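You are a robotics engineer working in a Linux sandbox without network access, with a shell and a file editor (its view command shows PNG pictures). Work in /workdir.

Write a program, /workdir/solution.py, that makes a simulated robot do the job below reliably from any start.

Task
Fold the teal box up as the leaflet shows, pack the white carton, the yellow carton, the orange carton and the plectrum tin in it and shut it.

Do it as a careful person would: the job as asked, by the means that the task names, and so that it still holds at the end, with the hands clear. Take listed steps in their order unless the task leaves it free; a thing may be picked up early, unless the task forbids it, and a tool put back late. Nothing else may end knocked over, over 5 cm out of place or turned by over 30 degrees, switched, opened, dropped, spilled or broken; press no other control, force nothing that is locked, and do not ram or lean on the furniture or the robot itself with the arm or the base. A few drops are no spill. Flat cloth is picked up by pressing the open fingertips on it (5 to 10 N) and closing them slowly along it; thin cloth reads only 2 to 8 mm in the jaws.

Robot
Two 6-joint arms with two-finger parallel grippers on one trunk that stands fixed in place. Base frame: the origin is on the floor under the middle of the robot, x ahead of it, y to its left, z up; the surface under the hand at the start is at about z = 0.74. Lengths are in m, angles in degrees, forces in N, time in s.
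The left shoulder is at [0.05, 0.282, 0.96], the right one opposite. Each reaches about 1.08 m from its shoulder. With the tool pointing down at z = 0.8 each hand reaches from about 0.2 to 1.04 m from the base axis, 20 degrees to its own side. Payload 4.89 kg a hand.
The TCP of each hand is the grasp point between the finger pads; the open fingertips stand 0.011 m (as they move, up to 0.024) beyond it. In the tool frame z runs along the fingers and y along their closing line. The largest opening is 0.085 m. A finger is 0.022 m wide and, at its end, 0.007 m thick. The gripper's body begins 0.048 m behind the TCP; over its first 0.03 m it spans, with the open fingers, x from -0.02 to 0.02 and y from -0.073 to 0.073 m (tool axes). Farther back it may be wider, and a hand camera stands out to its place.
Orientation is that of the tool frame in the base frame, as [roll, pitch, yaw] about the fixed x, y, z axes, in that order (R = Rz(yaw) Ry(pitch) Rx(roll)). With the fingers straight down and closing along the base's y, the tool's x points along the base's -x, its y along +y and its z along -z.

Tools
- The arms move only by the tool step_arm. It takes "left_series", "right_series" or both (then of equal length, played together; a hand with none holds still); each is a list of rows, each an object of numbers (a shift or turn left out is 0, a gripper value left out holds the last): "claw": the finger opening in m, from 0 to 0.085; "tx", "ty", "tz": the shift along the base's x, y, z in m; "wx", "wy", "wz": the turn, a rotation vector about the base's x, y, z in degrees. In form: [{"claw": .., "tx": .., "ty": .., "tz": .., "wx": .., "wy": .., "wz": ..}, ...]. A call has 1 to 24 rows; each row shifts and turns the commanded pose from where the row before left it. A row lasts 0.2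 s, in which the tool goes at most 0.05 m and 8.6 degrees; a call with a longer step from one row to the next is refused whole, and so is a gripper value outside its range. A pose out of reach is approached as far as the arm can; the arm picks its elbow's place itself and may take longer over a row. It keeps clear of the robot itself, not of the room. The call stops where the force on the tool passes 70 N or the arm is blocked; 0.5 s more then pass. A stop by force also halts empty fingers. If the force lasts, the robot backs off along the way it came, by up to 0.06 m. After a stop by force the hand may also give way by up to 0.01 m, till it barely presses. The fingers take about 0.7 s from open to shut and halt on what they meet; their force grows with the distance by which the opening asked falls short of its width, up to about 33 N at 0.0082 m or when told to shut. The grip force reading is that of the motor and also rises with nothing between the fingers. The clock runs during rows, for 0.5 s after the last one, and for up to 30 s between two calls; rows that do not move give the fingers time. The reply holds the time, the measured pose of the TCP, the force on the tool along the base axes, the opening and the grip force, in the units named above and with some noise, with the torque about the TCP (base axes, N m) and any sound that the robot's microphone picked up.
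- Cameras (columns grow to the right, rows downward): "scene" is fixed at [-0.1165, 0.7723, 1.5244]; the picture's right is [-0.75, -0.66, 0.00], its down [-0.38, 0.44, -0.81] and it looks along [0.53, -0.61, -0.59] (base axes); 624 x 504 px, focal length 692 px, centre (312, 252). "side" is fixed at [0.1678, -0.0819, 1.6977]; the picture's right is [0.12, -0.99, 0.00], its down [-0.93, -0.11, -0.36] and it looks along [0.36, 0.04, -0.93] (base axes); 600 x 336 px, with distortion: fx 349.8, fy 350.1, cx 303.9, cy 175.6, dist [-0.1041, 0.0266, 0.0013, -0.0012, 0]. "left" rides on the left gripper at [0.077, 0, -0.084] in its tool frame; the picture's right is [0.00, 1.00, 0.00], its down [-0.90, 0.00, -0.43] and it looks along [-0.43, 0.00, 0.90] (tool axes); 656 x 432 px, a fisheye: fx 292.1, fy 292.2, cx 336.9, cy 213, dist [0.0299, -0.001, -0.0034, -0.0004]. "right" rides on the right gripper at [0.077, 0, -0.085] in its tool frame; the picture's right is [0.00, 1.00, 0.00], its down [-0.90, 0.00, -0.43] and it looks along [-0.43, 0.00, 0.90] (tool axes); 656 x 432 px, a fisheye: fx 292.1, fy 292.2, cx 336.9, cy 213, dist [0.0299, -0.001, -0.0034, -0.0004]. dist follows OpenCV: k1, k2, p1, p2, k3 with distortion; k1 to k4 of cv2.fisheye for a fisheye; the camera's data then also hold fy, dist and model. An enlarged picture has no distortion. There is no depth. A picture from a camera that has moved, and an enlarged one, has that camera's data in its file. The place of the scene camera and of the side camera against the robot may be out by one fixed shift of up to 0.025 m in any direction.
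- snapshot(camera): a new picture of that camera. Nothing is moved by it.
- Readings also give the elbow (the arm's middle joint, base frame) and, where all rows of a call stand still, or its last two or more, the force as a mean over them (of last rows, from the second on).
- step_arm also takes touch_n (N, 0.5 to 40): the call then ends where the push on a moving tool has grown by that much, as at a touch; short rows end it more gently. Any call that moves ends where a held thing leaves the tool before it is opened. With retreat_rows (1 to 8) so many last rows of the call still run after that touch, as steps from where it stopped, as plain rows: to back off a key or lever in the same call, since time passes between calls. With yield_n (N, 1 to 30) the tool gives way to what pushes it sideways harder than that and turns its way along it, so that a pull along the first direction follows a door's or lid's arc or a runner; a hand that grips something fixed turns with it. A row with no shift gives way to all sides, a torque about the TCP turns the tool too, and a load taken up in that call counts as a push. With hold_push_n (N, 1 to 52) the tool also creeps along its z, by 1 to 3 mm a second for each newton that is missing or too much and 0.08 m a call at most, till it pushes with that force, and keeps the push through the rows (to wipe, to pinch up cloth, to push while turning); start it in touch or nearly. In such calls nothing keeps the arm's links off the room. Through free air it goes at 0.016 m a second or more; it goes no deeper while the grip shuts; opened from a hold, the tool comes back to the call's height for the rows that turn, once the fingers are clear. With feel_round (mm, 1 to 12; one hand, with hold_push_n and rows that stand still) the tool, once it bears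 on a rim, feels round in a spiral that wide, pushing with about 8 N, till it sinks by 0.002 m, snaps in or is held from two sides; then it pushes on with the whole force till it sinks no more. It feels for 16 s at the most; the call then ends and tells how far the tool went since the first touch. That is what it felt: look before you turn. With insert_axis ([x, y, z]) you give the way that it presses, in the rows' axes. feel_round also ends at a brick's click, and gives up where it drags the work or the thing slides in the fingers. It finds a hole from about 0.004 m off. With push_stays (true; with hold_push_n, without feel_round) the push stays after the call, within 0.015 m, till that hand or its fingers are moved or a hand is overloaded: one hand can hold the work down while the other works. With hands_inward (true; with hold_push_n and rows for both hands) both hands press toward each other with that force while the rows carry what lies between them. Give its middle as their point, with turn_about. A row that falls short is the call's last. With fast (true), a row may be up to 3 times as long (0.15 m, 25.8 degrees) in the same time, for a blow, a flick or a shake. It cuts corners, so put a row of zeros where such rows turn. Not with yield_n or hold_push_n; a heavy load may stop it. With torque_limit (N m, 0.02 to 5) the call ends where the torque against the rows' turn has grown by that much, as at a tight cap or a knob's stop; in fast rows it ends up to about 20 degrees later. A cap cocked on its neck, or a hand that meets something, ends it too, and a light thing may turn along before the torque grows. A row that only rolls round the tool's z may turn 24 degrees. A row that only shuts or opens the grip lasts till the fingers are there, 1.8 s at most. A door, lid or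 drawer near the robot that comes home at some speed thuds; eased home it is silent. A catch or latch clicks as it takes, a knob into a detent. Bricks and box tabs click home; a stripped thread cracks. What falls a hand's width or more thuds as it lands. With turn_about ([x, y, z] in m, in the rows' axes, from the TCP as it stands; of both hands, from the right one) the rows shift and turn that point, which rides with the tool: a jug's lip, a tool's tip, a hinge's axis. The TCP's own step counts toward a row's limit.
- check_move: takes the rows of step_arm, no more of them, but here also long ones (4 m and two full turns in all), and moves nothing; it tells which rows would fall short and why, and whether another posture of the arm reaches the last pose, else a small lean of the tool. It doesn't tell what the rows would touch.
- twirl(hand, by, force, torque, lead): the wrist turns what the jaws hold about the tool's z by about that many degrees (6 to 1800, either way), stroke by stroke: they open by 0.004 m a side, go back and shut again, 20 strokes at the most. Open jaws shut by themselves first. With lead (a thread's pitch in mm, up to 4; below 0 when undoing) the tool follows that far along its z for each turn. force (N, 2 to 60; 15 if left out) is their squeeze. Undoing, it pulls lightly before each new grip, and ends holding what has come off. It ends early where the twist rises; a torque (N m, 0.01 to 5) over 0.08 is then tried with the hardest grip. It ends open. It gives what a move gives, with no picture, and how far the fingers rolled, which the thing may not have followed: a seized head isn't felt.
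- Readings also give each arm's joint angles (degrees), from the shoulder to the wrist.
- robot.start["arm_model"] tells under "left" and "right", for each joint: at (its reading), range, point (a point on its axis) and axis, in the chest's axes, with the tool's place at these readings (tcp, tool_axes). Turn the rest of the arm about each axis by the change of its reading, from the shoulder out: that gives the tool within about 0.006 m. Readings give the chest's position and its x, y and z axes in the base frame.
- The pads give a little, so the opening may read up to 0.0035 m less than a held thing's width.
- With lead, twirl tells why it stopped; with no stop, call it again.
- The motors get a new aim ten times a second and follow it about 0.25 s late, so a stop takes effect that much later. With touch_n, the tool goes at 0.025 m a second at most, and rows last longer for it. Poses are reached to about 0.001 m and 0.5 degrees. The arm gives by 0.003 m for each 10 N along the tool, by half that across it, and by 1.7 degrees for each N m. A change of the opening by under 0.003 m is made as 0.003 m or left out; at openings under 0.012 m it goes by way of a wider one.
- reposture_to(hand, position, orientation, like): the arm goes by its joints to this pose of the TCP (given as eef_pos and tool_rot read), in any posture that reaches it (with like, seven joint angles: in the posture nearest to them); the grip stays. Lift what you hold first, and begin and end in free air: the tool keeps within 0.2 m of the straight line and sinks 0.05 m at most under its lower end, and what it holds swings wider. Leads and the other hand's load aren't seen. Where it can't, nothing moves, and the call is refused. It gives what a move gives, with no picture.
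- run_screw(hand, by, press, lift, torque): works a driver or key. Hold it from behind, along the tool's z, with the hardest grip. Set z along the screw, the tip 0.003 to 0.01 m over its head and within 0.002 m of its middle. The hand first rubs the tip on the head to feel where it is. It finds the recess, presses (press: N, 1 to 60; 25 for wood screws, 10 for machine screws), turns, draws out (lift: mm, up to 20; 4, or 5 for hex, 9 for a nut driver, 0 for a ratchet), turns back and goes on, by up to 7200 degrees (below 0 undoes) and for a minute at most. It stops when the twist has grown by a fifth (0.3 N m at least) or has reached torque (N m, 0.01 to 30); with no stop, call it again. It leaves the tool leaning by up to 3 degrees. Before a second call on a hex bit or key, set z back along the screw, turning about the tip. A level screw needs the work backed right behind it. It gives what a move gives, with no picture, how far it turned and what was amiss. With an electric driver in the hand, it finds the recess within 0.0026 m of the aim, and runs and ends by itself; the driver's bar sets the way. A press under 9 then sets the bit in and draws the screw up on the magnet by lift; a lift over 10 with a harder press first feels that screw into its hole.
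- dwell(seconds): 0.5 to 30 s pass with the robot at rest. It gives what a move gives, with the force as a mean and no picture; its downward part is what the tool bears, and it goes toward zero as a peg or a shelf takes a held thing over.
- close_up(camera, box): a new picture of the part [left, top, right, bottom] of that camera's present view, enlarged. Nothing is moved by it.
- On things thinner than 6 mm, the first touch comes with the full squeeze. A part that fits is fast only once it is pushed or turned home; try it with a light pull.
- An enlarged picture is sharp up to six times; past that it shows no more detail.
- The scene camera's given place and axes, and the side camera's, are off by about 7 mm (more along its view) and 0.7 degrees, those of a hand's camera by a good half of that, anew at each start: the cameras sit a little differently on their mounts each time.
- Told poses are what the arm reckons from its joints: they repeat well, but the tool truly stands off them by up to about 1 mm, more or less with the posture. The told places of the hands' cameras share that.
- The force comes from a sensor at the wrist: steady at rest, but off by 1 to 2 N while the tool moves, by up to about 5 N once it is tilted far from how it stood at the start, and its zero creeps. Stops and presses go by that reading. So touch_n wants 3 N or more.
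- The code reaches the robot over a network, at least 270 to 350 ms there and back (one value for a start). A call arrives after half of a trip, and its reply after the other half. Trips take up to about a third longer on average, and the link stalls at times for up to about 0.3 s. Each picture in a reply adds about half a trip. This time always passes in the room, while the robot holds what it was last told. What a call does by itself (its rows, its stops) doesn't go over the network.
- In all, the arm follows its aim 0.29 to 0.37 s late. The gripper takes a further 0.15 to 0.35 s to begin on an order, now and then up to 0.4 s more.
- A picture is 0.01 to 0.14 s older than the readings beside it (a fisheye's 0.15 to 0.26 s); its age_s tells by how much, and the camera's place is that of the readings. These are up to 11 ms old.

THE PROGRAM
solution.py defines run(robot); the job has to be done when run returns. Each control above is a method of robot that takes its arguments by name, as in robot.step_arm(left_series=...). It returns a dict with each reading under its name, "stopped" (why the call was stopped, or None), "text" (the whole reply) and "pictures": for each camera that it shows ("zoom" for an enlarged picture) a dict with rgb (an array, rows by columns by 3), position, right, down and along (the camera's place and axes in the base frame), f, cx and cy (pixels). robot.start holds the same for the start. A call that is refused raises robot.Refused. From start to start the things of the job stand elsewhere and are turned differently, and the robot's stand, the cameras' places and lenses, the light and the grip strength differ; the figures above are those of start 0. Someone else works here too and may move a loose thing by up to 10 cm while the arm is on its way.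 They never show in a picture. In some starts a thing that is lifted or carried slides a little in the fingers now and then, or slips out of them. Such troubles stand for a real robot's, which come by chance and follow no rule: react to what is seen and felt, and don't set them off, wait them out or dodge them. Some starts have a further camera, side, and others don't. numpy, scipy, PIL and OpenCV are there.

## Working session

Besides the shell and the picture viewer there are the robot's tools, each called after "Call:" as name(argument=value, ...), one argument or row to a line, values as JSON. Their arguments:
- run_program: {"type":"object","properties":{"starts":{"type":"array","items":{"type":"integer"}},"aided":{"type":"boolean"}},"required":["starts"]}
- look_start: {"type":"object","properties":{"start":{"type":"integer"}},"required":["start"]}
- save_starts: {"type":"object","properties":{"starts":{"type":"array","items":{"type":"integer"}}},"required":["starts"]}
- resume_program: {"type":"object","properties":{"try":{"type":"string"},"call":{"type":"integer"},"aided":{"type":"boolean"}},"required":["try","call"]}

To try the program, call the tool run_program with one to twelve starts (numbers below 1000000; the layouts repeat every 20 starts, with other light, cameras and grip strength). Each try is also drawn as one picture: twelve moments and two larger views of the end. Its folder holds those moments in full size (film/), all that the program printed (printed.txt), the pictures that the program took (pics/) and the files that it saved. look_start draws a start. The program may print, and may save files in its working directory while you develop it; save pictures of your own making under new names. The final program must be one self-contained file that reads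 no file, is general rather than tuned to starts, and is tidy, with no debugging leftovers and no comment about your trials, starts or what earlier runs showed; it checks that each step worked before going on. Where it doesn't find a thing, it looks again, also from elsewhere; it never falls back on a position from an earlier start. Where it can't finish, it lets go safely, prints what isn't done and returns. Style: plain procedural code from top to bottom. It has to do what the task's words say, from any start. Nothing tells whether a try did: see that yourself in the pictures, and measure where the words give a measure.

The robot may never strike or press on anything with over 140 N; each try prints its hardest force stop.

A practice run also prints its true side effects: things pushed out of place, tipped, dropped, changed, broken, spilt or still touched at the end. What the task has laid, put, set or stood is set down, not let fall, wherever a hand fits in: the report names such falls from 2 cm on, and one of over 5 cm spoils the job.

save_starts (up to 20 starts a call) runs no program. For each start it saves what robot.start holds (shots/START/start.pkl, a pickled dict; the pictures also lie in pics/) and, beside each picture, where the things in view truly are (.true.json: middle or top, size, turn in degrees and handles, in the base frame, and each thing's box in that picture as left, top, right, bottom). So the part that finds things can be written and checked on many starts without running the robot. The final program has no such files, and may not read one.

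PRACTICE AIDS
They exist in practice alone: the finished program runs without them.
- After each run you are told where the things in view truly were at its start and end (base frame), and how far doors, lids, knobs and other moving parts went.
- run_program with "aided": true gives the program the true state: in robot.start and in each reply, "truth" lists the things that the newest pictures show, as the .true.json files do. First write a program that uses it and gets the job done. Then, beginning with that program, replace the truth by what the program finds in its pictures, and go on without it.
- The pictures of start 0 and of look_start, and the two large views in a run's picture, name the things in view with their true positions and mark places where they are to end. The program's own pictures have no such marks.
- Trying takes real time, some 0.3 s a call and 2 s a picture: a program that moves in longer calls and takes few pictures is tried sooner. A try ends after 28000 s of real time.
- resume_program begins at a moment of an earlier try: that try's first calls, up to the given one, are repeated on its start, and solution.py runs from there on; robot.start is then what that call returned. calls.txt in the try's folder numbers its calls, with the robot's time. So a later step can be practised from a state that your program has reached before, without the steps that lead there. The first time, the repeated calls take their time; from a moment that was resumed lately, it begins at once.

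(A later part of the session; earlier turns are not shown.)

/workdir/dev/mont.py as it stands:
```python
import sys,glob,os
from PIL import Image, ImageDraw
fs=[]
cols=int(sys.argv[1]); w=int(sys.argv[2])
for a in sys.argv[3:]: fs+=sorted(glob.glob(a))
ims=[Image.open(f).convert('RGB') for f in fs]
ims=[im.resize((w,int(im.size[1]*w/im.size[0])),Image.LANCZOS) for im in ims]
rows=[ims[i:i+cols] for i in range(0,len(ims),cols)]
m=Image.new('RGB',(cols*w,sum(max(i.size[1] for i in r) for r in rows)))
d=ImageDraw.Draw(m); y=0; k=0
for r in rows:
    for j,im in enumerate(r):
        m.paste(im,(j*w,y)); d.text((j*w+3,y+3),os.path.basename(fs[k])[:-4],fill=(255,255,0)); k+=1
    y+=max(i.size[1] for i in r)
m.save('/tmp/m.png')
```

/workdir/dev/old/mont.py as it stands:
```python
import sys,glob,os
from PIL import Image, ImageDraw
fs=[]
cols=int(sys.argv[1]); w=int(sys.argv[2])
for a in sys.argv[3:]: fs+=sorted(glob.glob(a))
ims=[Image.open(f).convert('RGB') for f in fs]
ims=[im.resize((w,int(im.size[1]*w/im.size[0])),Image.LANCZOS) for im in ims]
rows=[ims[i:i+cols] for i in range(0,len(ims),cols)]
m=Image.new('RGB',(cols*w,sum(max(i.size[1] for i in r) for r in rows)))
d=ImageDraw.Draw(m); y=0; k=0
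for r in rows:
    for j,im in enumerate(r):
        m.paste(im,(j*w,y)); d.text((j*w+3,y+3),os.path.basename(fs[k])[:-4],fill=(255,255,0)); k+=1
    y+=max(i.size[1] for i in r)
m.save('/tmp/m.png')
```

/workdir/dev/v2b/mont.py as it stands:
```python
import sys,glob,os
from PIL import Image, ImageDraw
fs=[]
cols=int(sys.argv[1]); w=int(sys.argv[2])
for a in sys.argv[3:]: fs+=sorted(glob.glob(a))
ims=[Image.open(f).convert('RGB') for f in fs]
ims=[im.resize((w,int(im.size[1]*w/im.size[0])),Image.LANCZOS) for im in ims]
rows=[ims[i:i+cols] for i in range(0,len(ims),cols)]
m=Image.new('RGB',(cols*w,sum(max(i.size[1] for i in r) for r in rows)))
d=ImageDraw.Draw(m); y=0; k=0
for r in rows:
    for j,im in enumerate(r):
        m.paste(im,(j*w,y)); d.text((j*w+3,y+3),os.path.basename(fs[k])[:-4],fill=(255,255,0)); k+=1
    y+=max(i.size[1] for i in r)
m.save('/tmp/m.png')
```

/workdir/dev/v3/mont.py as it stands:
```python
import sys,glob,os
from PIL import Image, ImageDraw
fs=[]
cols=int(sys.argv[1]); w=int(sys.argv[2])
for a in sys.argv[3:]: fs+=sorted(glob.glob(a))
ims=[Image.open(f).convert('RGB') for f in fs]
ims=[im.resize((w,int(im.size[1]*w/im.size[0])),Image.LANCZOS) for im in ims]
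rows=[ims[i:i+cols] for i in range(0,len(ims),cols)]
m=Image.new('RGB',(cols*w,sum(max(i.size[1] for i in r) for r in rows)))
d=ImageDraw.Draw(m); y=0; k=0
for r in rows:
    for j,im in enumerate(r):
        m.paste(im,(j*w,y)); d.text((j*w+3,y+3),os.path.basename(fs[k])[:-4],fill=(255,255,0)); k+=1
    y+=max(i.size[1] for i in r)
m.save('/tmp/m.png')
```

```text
truly, parts that move: teal box right back ear turns from 90 (shut) to 0 (open) degrees: 0 at the start, -77.4 to 148.9 on the way, 89.4 at the end; teal box right lid wing turns from 90 (shut) to 0 (open) degrees: 0 at the start, 0 to 166.4 on the way, 90.9 at the end; teal box right side turns from 90 (shut) to 0 (open) degrees: 0 at the start, 0 to 160.5 on the way, 89.7 at the end; teal box lid turns from 90 (shut) to 0 (open) degrees: -0 at the start, -0 to 93.3 on the way, 93.3 at the end; teal box back wall turns from 90 (shut) to 0 (open) degrees: -0 at the start, -0.1 to 87.2 on the way, 87.2 at the end; teal box right front ear turns from 90 (shut) to 0 (open) degrees: -0 at the start, -77.5 to 152.3 on the way, 89.6 at the end; teal box left front ear turns from 90 (shut) to 0 (open) degrees: -0 at the start, -77.9 to 151.8 on the way, 89.6 at the end; teal box lid flap turns from 90 (shut) to 0 (open) degrees: 0 at the start, 0 to 104.4 on the way, 86.2 at the end
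The box is folded, packed and shut.

start 76: the program ran to its end; ended at 775 s after 325 calls; force stops 0; side effects: none; picture: runs/080_start76/film.png
truly, at the start (base frame, m): teal box middle [0.537, 0.037, 0.741], turned -97.0 degrees; white carton middle [0.498, 0.295, 0.75], turned 111.0 degrees; teal box inside top [0.538, 0.036, 0.743], turned -97.0 degrees; yellow carton middle [0.6, 0.371, 0.75], turned 73.0 degrees; orange carton middle [0.59, -0.177, 0.75], turned -24.0 degrees; plectrum tin middle [0.494, -0.253, 0.748], turned 91.0 degrees; teal box left side middle [0.55, 0.15, 0.741], turned to 0.0 degrees (shut 90.0, open 0.0); teal box left back ear middle [0.631, 0.14, 0.741], turned to 0.0 degrees (shut 90.0, open 0.0); teal box left front ear middle [0.467, 0.16, 0.741], turned to -0.0 degrees (shut 90.0, open 0.0); teal box left lid wing middle [0.709, 0.12, 0.741], turned to 0.0 degrees (shut 90.0, open 0.0); teal box right lid wing middle [0.684, -0.085, 0.741], turned to 0.0 degrees (shut 90.0, open 0.0); teal box right back ear middle [0.604, -0.086, 0.741], turned to 0.0 degrees (shut 90.0, open 0.0); teal box back wall middle [0.618, 0.027, 0.741], turned to -0.0 degrees (shut 90.0, open 0.0); teal box front wall middle [0.456, 0.046, 0.741], turned to -0.0 degrees (shut 90.0, open 0.0); teal box right side middle [0.523, -0.077, 0.741], turned to 0.0 degrees (shut 90.0, open 0.0); teal box wall top middle [0.43, 0.049, 0.741], turned to -0.0 degrees (shut 90.0, open 0.0)
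truly, at the end (base frame, m): teal box middle [0.497, 0.034, 0.741], turned -91.0 degrees; white carton middle [0.496, 0.062, 0.753], turned 178.0 degrees; teal box inside top [0.499, 0.034, 0.743], turned -91.0 degrees; yellow carton middle [0.497, 0.094, 0.753], turned -2.0 degrees; orange carton middle [0.499, 0.03, 0.753], turned -2.0 degrees; plectrum tin middle [0.496, -0.016, 0.751], turned 178.0 degrees; teal box right lid wing middle [0.499, -0.053, 0.769], turned to 89.5 degrees (shut 90.0, open 0.0); teal box right side middle [0.495, -0.058, 0.764], turned to 90.2 degrees (shut 90.0, open 0.0); teal box left lid wing middle [0.504, 0.121, 0.769], turned to 89.7 degrees (shut 90.0, open 0.0); teal box left side middle [0.499, 0.125, 0.764], turned to 90.5 degrees (shut 90.0, open 0.0); teal box right front ear middle [0.439, -0.028, 0.764], turned to 89.6 degrees (shut 90.0, open 0.0); teal box left front ear middle [0.443, 0.098, 0.764], turned to 89.6 degrees (shut 90.0, open 0.0); teal box right back ear middle [0.551, -0.034, 0.764], turned to 89.4 degrees (shut 90.0, open 0.0); teal box left back ear middle [0.554, 0.098, 0.764], turned to 89.4 degrees (shut 90.0, open 0.0); teal box lid middle [0.504, 0.034, 0.786], turned to 93.7 degrees (shut 90.0, open 0.0); teal box wall top middle [0.441, 0.035, 0.787], turned to 81.8 degrees (shut 90.0, open 0.0)
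truly, parts that move: teal box left side turns from 90 (shut) to 0 (open) degrees: 0 at the start, 0 to 160.3 on the way, 90.5 at the end; teal box left back ear turns from 90 (shut) to 0 (open) degrees: 0 at the start, -76.8 to 150.3 on the way, 89.4 at the end; teal box left front ear turns from 90 (shut) to 0 (open) degrees: -0 at the start, -76.9 to 152.1 on the way, 89.6 at the end; teal box left lid wing turns from 90 (shut) to 0 (open) degrees: 0 at the start, 0 to 164.7 on the way, 89.7 at the end; teal box right lid wing turns from 90 (shut) to 0 (open) degrees: 0 at the start, 0 to 164.1 on the way, 89.5 at the end; teal box right back ear turns from 90 (shut) to 0 (open) degrees: 0 at the start, -77.2 to 148.4 on the way, 89.4 at the end; teal box back wall turns from 90 (shut) to 0 (open) degrees: -0 at the start, -0 to 89.4 on the way, 87.2 at the end; teal box front wall turns from 90 (shut) to 0 (open) degrees: -0 at the start, -0.1 to 90.7 on the way, 89.4 at the end
The box is folded, packed and shut.

start 77: the program ran to its end; ended at 804 s after 339 calls; force stops 0; side effects: none; picture: runs/080_start77/film.png
truly, at the start (base frame, m): teal box middle [0.613, 0.027, 0.741], turned -89.0 degrees; white carton middle [0.523, 0.243, 0.75], turned -71.0 degrees; teal box inside top [0.615, 0.027, 0.743], turned -89.0 degrees; yellow carton middle [0.631, 0.312, 0.75], turned -29.0 degrees; orange carton middle [0.619, -0.213, 0.75], turned 102.0 degrees; plectrum tin middle [0.591, -0.309, 0.748], turned 19.0 degrees; teal box left side middle [0.612, 0.141, 0.741], turned to 0.0 degrees (shut 90.0, open 0.0); teal box left back ear middle [0.693, 0.142, 0.741], turned to 0.0 degrees (shut 90.0, open 0.0); teal box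 left front ear middle [0.527, 0.14, 0.741], turned to -0.0 degrees (shut 90.0, open 0.0); teal box left lid wing middle [0.773, 0.132, 0.741], turned to 0.0 degrees (shut 90.0, open 0.0); teal box right front ear middle [0.531, -0.088, 0.741], turned to -0.0 degrees (shut 90.0, open 0.0); teal box right side middle [0.615, -0.087, 0.741], turned to 0.0 degrees (shut 90.0, open 0.0); teal box right back ear middle [0.696, -0.086, 0.741], turned to 0.0 degrees (shut 90.0, open 0.0); teal box back wall middle [0.695, 0.028, 0.741], turned to -0.0 degrees (shut 90.0, open 0.0); teal box front wall middle [0.532, 0.026, 0.741], turned to -0.0 degrees (shut 90.0, open 0.0); teal box lid middle [0.772, 0.029, 0.741], turned to -0.0 degrees (shut 90.0, open 0.0)
truly, at the end (base frame, m): teal box middle [0.496, 0.012, 0.741], turned -92.0 degrees; white carton middle [0.494, 0.038, 0.753], turned -2.0 degrees; teal box inside top [0.498, 0.012, 0.743], turned -92.0 degrees; yellow carton middle [0.496, 0.07, 0.753], turned -2.0 degrees; orange carton middle [0.496, 0.006, 0.753], turned 178.0 degrees; plectrum tin middle [0.497, -0.04, 0.751], turned 107.0 degrees; teal box right lid wing middle [0.498, -0.076, 0.769], turned to 89.5 degrees (shut 90.0, open 0.0); teal box right side middle [0.494, -0.08, 0.764], turned to 90.4 degrees (shut 90.0, open 0.0); teal box left side middle [0.499, 0.103, 0.764], turned to 90.3 degrees (shut 90.0, open 0.0); teal box left lid wing middle [0.504, 0.098, 0.769], turned to 91.0 degrees (shut 90.0, open 0.0); teal box left front ear middle [0.442, 0.076, 0.764], turned to 89.6 degrees (shut 90.0, open 0.0); teal box right front ear middle [0.439, -0.05, 0.764], turned to 89.6 degrees (shut 90.0, open 0.0); teal box right back ear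 middle [0.55, -0.056, 0.764], turned to 89.4 degrees (shut 90.0, open 0.0); teal box left back ear middle [0.554, 0.076, 0.764], turned to 89.4 degrees (shut 90.0, open 0.0); teal box lid middle [0.503, 0.011, 0.786], turned to 93.6 degrees (shut 90.0, open 0.0); teal box wall top middle [0.44, 0.013, 0.787], turned to 80.8 degrees (shut 90.0, open 0.0)
truly, parts that move: teal box left side turns from 90 (shut) to 0 (open) degrees: 0 at the start, 0 to 160.3 on the way, 90.3 at the end; teal box left back ear turns from 90 (shut) to 0 (open) degrees: 0 at the start, -77.1 to 149.5 on the way, 89.4 at the end; teal box left front ear turns from 90 (shut) to 0 (open) degrees: -0 at the start, -77.1 to 152.3 on the way, 89.6 at the end; teal box left lid wing turns from 90 (shut) to 0 (open) degrees: 0 at the start, 0 to 167 on the way, 91 at the end; teal box right front ear turns from 90 (shut) to 0 (open) degrees: -0 at the start, -76.5 to 152.6 on the way, 89.6 at the end; teal box right side turns from 90 (shut) to 0 (open) degrees: 0 at the start, 0 to 160.2 on the way, 90.4 at the end; teal box right back ear turns from 90 (shut) to 0 (open) degrees: 0 at the start, -76.4 to 148.7 on the way, 89.4 at the end; teal box back wall turns from 90 (shut) to 0 (open) degrees: -0 at the start, -0.1 to 89.4 on the way, 87.2 at the end
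The box is folded, packed and shut.

start 78: the program ran to its end; ended at 801 s after 338 calls; force stops 0; side effects: none; picture: runs/080_start78/film.png
truly, at the start (base frame, m): teal box middle [0.41, -0.011, 0.741], turned -66.0 degrees; white carton middle [0.386, 0.19, 0.75], turned 88.0 degrees; teal box inside top [0.412, -0.01, 0.743], turned -66.0 degrees; yellow carton middle [0.556, 0.218, 0.75], turned 155.0 degrees; orange carton middle [0.548, -0.316, 0.75], turned 107.0 degrees; plectrum tin middle [0.444, -0.282, 0.748], turned -13.0 degrees; teal box lid flap middle [0.621, 0.082, 0.741], turned to 0.0 degrees (shut 90.0, open 0.0); teal box left lid wing middle [0.516, 0.149, 0.741], turned to 0.0 degrees (shut 90.0, open 0.0); teal box lid middle [0.555, 0.053, 0.741], turned to -0.0 degrees (shut 90.0, open 0.0); teal box left back ear middle [0.438, 0.126, 0.741], turned to 0.0 degrees (shut 90.0, open 0.0); teal box back wall middle [0.485, 0.022, 0.741], turned to -0.0 degrees (shut 90.0, open 0.0); box folding leaflet middle [0.829, 0.0, 0.873], turned -92.0 degrees; teal box right lid wing middle [0.599, -0.041, 0.741], turned to 0.0 degrees (shut 90.0, open 0.0); teal box right side middle [0.456, -0.115, 0.741], turned to 0.0 degrees (shut 90.0, open 0.0); teal box right back ear middle [0.53, -0.082, 0.741], turned to 0.0 degrees (shut 90.0, open 0.0); teal box left side middle [0.364, 0.094, 0.741], turned to 0.0 degrees (shut 90.0, open 0.0)
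truly, at the end (base frame, m): teal box middle [0.483, -0.03, 0.741], turned -90.0 degrees; white carton middle [0.485, -0.003, 0.753], turned 179.0 degrees; teal box inside top [0.484, -0.03, 0.743], turned -90.0 degrees; yellow carton middle [0.485, 0.029, 0.753], turned 179.0 degrees; orange carton middle [0.488, -0.035, 0.753], turned 179.0 degrees; plectrum tin middle [0.485, -0.081, 0.751], turned 77.0 degrees; teal box right side middle [0.482, -0.122, 0.764], turned to 89.7 degrees (shut 90.0, open 0.0); teal box right lid wing middle [0.487, -0.117, 0.769], turned to 90.5 degrees (shut 90.0, open 0.0); teal box left side middle [0.483, 0.061, 0.764], turned to 89.9 degrees (shut 90.0, open 0.0); teal box left lid wing middle [0.488, 0.057, 0.769], turned to 89.5 degrees (shut 90.0, open 0.0); teal box right front ear middle [0.427, -0.093, 0.764], turned to 89.6 degrees (shut 90.0, open 0.0); teal box left front ear middle [0.427, 0.033, 0.764], turned to 89.6 degrees (shut 90.0, open 0.0); teal box right back ear middle [0.538, -0.097, 0.764], turned to 89.4 degrees (shut 90.0, open 0.0); teal box left back ear middle [0.539, 0.036, 0.764], turned to 89.4 degrees (shut 90.0, open 0.0); teal box lid middle [0.49, -0.03, 0.785], turned to 93.8 degrees (shut 90.0, open 0.0); teal box wall top middle [0.427, -0.03, 0.787], turned to 84.7 degrees (shut 90.0, open 0.0)
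truly, parts that move: teal box lid flap turns from 90 (shut) to 0 (open) degrees: 0 at the start, 0 to 104.4 on the way, 85.7 at the end; teal box left lid wing turns from 90 (shut) to 0 (open) degrees: 0 at the start, 0 to 164.2 on the way, 89.5 at the end; teal box lid turns from 90 (shut) to 0 (open) degrees: -0 at the start, -0.1 to 93.8 on the way, 93.8 at the end; teal box left back ear turns from 90 (shut) to 0 (open) degrees: 0 at the start, -77 to 148.3 on the way, 89.4 at the end; teal box back wall turns from 90 (shut) to 0 (open) degrees: -0 at the start, -0.1 to 87.2 on the way, 87.2 at the end; teal box right lid wing turns from 90 (shut) to 0 (open) degrees: 0 at the start, 0 to 166.1 on the way, 90.5 at the end; teal box right side turns from 90 (shut) to 0 (open) degrees: 0 at the start, 0 to 160.6 on the way, 89.7 at the end; teal box right back ear turns from 90 (shut) to 0 (open) degrees: 0 at the start, -77.7 to 148.2 on the way, 89.4 at the end
The box is folded, packed and shut.

start 79: the program ran to its end; ended at 786 s after 332 calls; force stops 0; side effects: none; picture: runs/080_start79/film.png
truly, at the start (base frame, m): teal box middle [0.545, -0.025, 0.741], turned -64.0 degrees; white carton middle [0.52, 0.199, 0.75], turned -24.0 degrees; teal box inside top [0.547, -0.025, 0.743], turned -64.0 degrees; yellow carton middle [0.619, 0.198, 0.75], turned -105.0 degrees; orange carton middle [0.69, -0.286, 0.75], turned -44.0 degrees; plectrum tin middle [0.561, -0.253, 0.748], turned -57.0 degrees; teal box right front ear middle [0.519, -0.165, 0.741], turned to -0.0 degrees (shut 90.0, open 0.0); teal box right side middle [0.595, -0.128, 0.741], turned to 0.0 degrees (shut 90.0, open 0.0); teal box left lid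 wing middle [0.645, 0.138, 0.741], turned to 0.0 degrees (shut 90.0, open 0.0); teal box right back ear middle [0.668, -0.092, 0.741], turned to 0.0 degrees (shut 90.0, open 0.0); teal box left back ear middle [0.569, 0.113, 0.741], turned to 0.0 degrees (shut 90.0, open 0.0); teal box front wall middle [0.472, -0.061, 0.741], turned to -0.0 degrees (shut 90.0, open 0.0); teal box wall top middle [0.449, -0.072, 0.741], turned to -0.0 degrees (shut 90.0, open 0.0); teal box inner wall middle [0.426, -0.083, 0.741], turned to -0.0 degrees (shut 90.0, open 0.0); teal box left side middle [0.496, 0.077, 0.741], turned to 0.0 degrees (shut 90.0, open 0.0); teal box right lid wing middle [0.735, -0.048, 0.741], turned to 0.0 degrees (shut 90.0, open 0.0)
truly, at the end (base frame, m): teal box middle [0.497, -0.019, 0.741], turned -91.0 degrees; white carton middle [0.497, 0.008, 0.753], turned 0.0 degrees; teal box inside top [0.499, -0.019, 0.743], turned -91.0 degrees; yellow carton middle [0.497, 0.04, 0.753], turned 180.0 degrees; orange carton middle [0.497, -0.024, 0.753], turned 0.0 degrees; plectrum tin middle [0.499, -0.07, 0.751], turned 32.0 degrees; teal box right lid wing middle [0.5, -0.106, 0.769], turned to 90.1 degrees (shut 90.0, open 0.0); teal box right side middle [0.495, -0.111, 0.764], turned to 89.3 degrees (shut 90.0, open 0.0); teal box left lid wing middle [0.504, 0.068, 0.769], turned to 90.1 degrees (shut 90.0, open 0.0); teal box left side middle [0.499, 0.073, 0.764], turned to 90.0 degrees (shut 90.0, open 0.0); teal box right front ear middle [0.44, -0.081, 0.764], turned to 89.6 degrees (shut 90.0, open 0.0); teal box left front ear middle [0.443, 0.045, 0.764], turned to 89.6 degrees (shut 90.0, open 0.0); teal box right back ear middle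 [0.552, -0.086, 0.764], turned to 89.3 degrees (shut 90.0, open 0.0); teal box left back ear middle [0.555, 0.046, 0.764], turned to 89.4 degrees (shut 90.0, open 0.0); teal box lid middle [0.504, -0.019, 0.786], turned to 93.4 degrees (shut 90.0, open 0.0); teal box wall top middle [0.441, -0.018, 0.787], turned to 80.6 degrees (shut 90.0, open 0.0)
truly, parts that move: teal box right front ear turns from 90 (shut) to 0 (open) degrees: -0 at the start, -76.9 to 152.5 on the way, 89.6 at the end; teal box right side turns from 90 (shut) to 0 (open) degrees: 0 at the start, 0 to 160.3 on the way, 89.3 at the end; teal box left lid wing turns from 90 (shut) to 0 (open) degrees: 0 at the start, 0 to 165.6 on the way, 90.1 at the end; teal box right back ear turns from 90 (shut) to 0 (open) degrees: 0 at the start, -76.9 to 149.1 on the way, 89.3 at the end; teal box left back ear turns from 90 (shut) to 0 (open) degrees: 0 at the start, -77 to 147.6 on the way, 89.4 at the end; teal box front wall turns from 90 (shut) to 0 (open) degrees: -0 at the start, -0.1 to 90.6 on the way, 89.4 at the end; teal box wall top turns from 90 (shut) to 0 (open) degrees: -0 at the start, -0 to 97.4 on the way, 80.6 at the end; teal box inner wall turns from 90 (shut) to 0 (open) degrees: -0 at the start, -0.3 to 109.1 on the way, 98.4 at the end
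The box is folded, packed and shut.
```

```bash
cd /workdir && for d in runs/079_start8? runs/080_start7?; do echo "== $d: $(cat $d/printed.txt | tr '\n' ' ') | $(grep -i -c -E 'thud|slip|left the' $d/calls.txt)"; done; head -8 runs/080_start70/calls.txt; echo; grep -i -h -o -E '(stopped|sound|thud|left the)[^|]{0,60}' runs/080_start7?/calls.txt | sed 's/[0-9.]\+/N/g' | sort | uniq -c | sort -rn | head -20; python3 dev/mont.py 4 480 'runs/080_start7?/film/11_*.png'
```

```text
== runs/079_start80: Trying again to move the white carton aside: it slipped out of the fingers Trying again to pack the yellow carton: it slipped out of the fingers The box is folded, packed and shut.  | 0
== runs/079_start81: Trying again to pack the plectrum tin: it slipped out of the fingers Trying again to pack the plectrum tin: it slipped out of the fingers The box is folded, packed and shut.  | 0
== runs/079_start82: The box is folded, packed and shut.  | 0
== runs/079_start83: The box is folded, packed and shut.  | 0
== runs/079_start84: The box is folded, packed and shut.  | 0
== runs/079_start85: The box is folded, packed and shut.  | 0
== runs/079_start86: The box is folded, packed and shut.  | 0
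== runs/079_start87: The box is folded, packed and shut.  | 0
== runs/079_start88: The box is folded, packed and shut.  | 0
== runs/079_start89: Trying again to pack the white carton: the fingers met more resistance than they should The box is folded, packed and shut.  | 0
== runs/080_start70: The box is folded, packed and shut.  | 0
== runs/080_start71: The box is folded, packed and shut.  | 0
== runs/080_start72: The box is folded, packed and shut.  | 0
== runs/080_start73: The box is folded, packed and shut.  | 0
== runs/080_start74: The box is folded, packed and shut.  | 0
== runs/080_start75: The box is folded, packed and shut.  | 0
== runs/080_start76: The box is folded, packed and shut.  | 0
== runs/080_start77: The box is folded, packed and shut.  | 0
== runs/080_start78: The box is folded, packed and shut.  | 0
== runs/080_start79: The box is folded, packed and shut.  | 0
1 1.3 s step_arm
2 3.3 s step_arm
3 3.7 s snapshot
4 4.2 s snapshot
5 6.4 s step_arm
6 6.8 s snapshot
7 7.2 s snapshot
8 11.9 s step_arm
```

View /tmp/m.png

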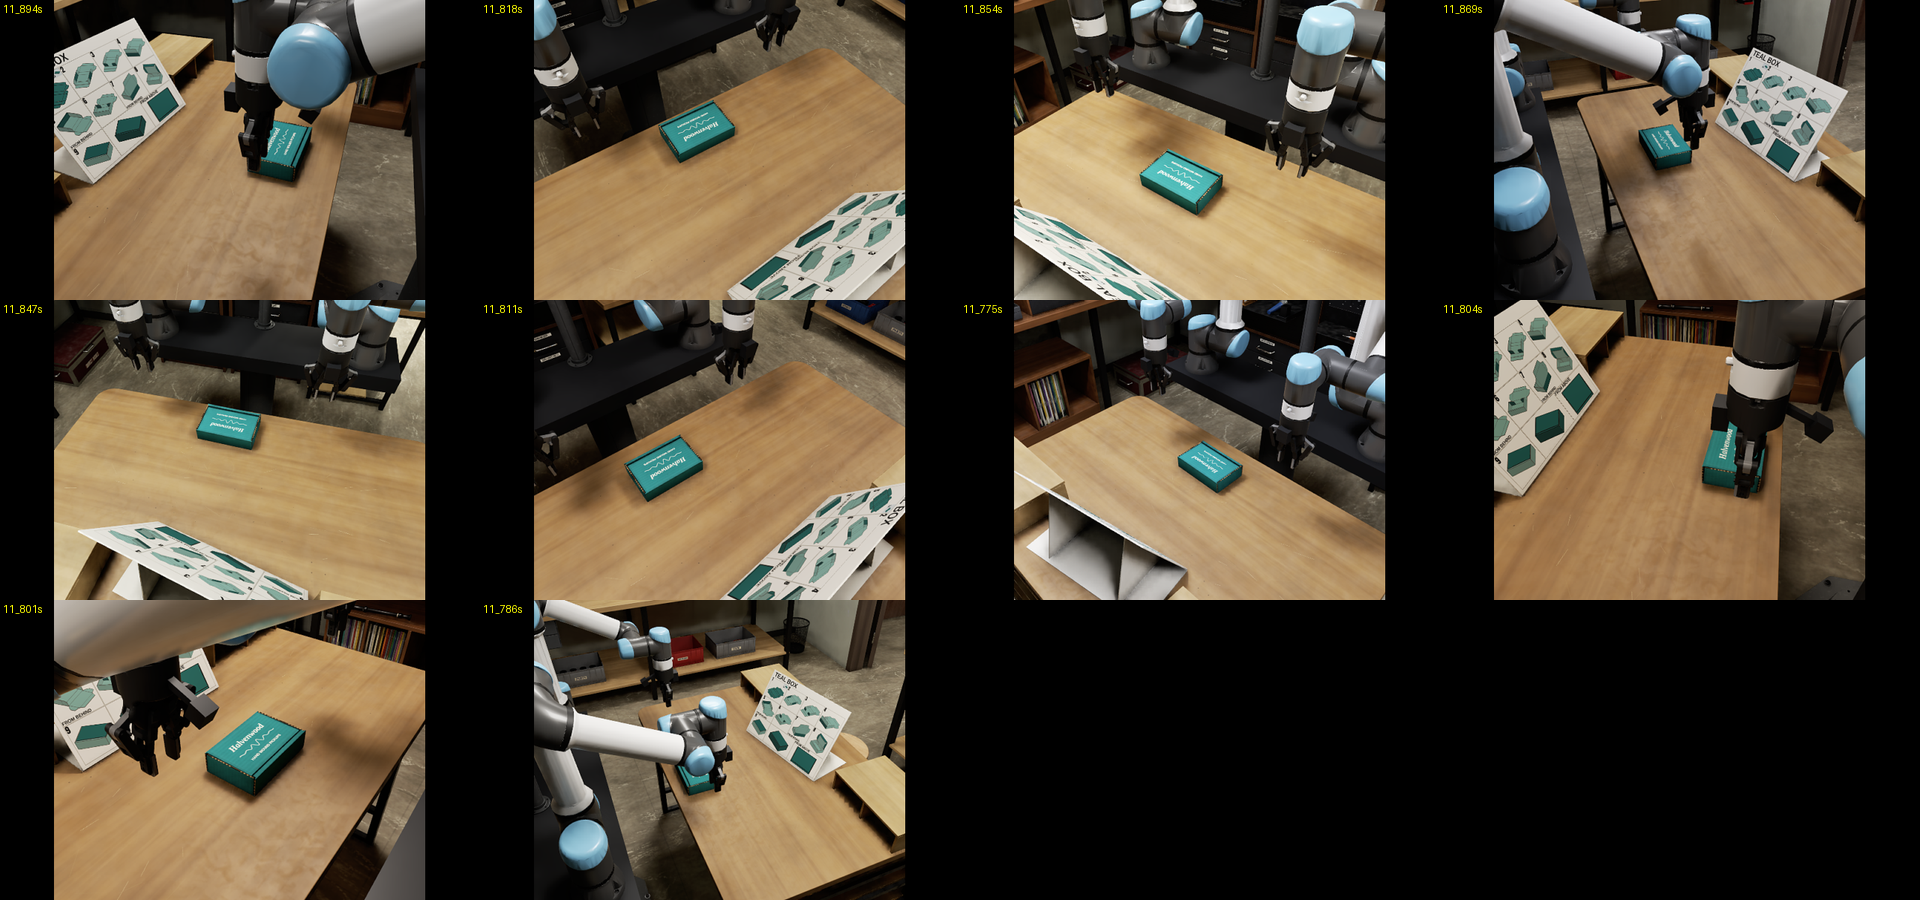

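View /workdir/runs/080_start79/film.png

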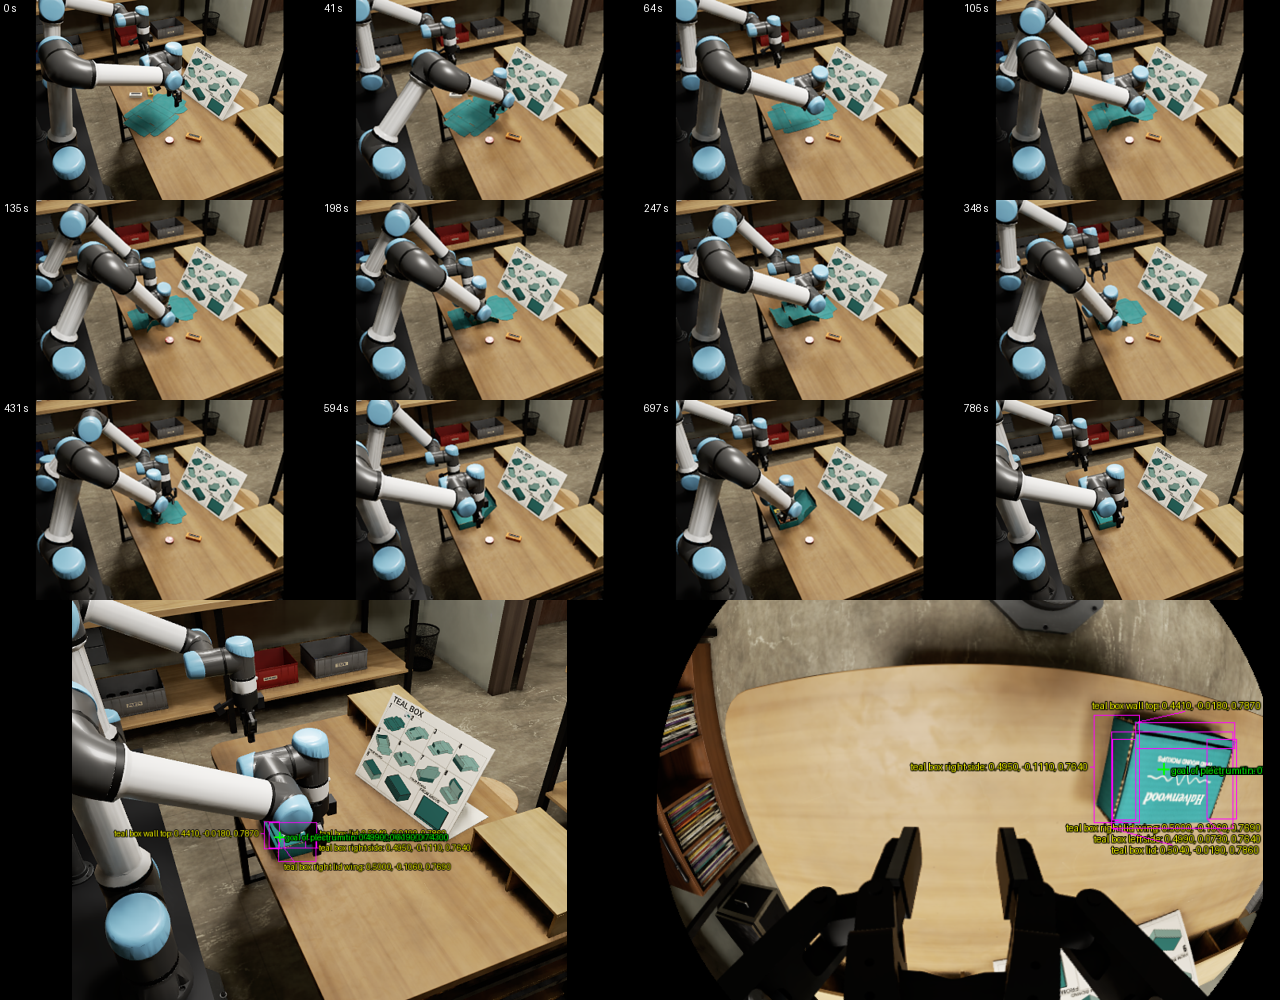

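```bash
cd /workdir && cmp solution.py runs/080_start79/solution.py && cmp solution.py runs/079_start80/solution.py && echo "identical to the tested file" && python3 -m py_compile solution.py && grep -n -E '^(import|from) ' solution.py; grep -n -i -E '\bopen\(|imwrite|imread|pickle|truth|debug|np\.(save|load)|todo' solution.py; echo "checked"; wc -l solution.py
```

```text
identical to the tested file
6:import re
8:import cv2
9:import numpy as np
10:from scipy.spatial.transform import Rotation as Rot
checked
1317 solution.py
```

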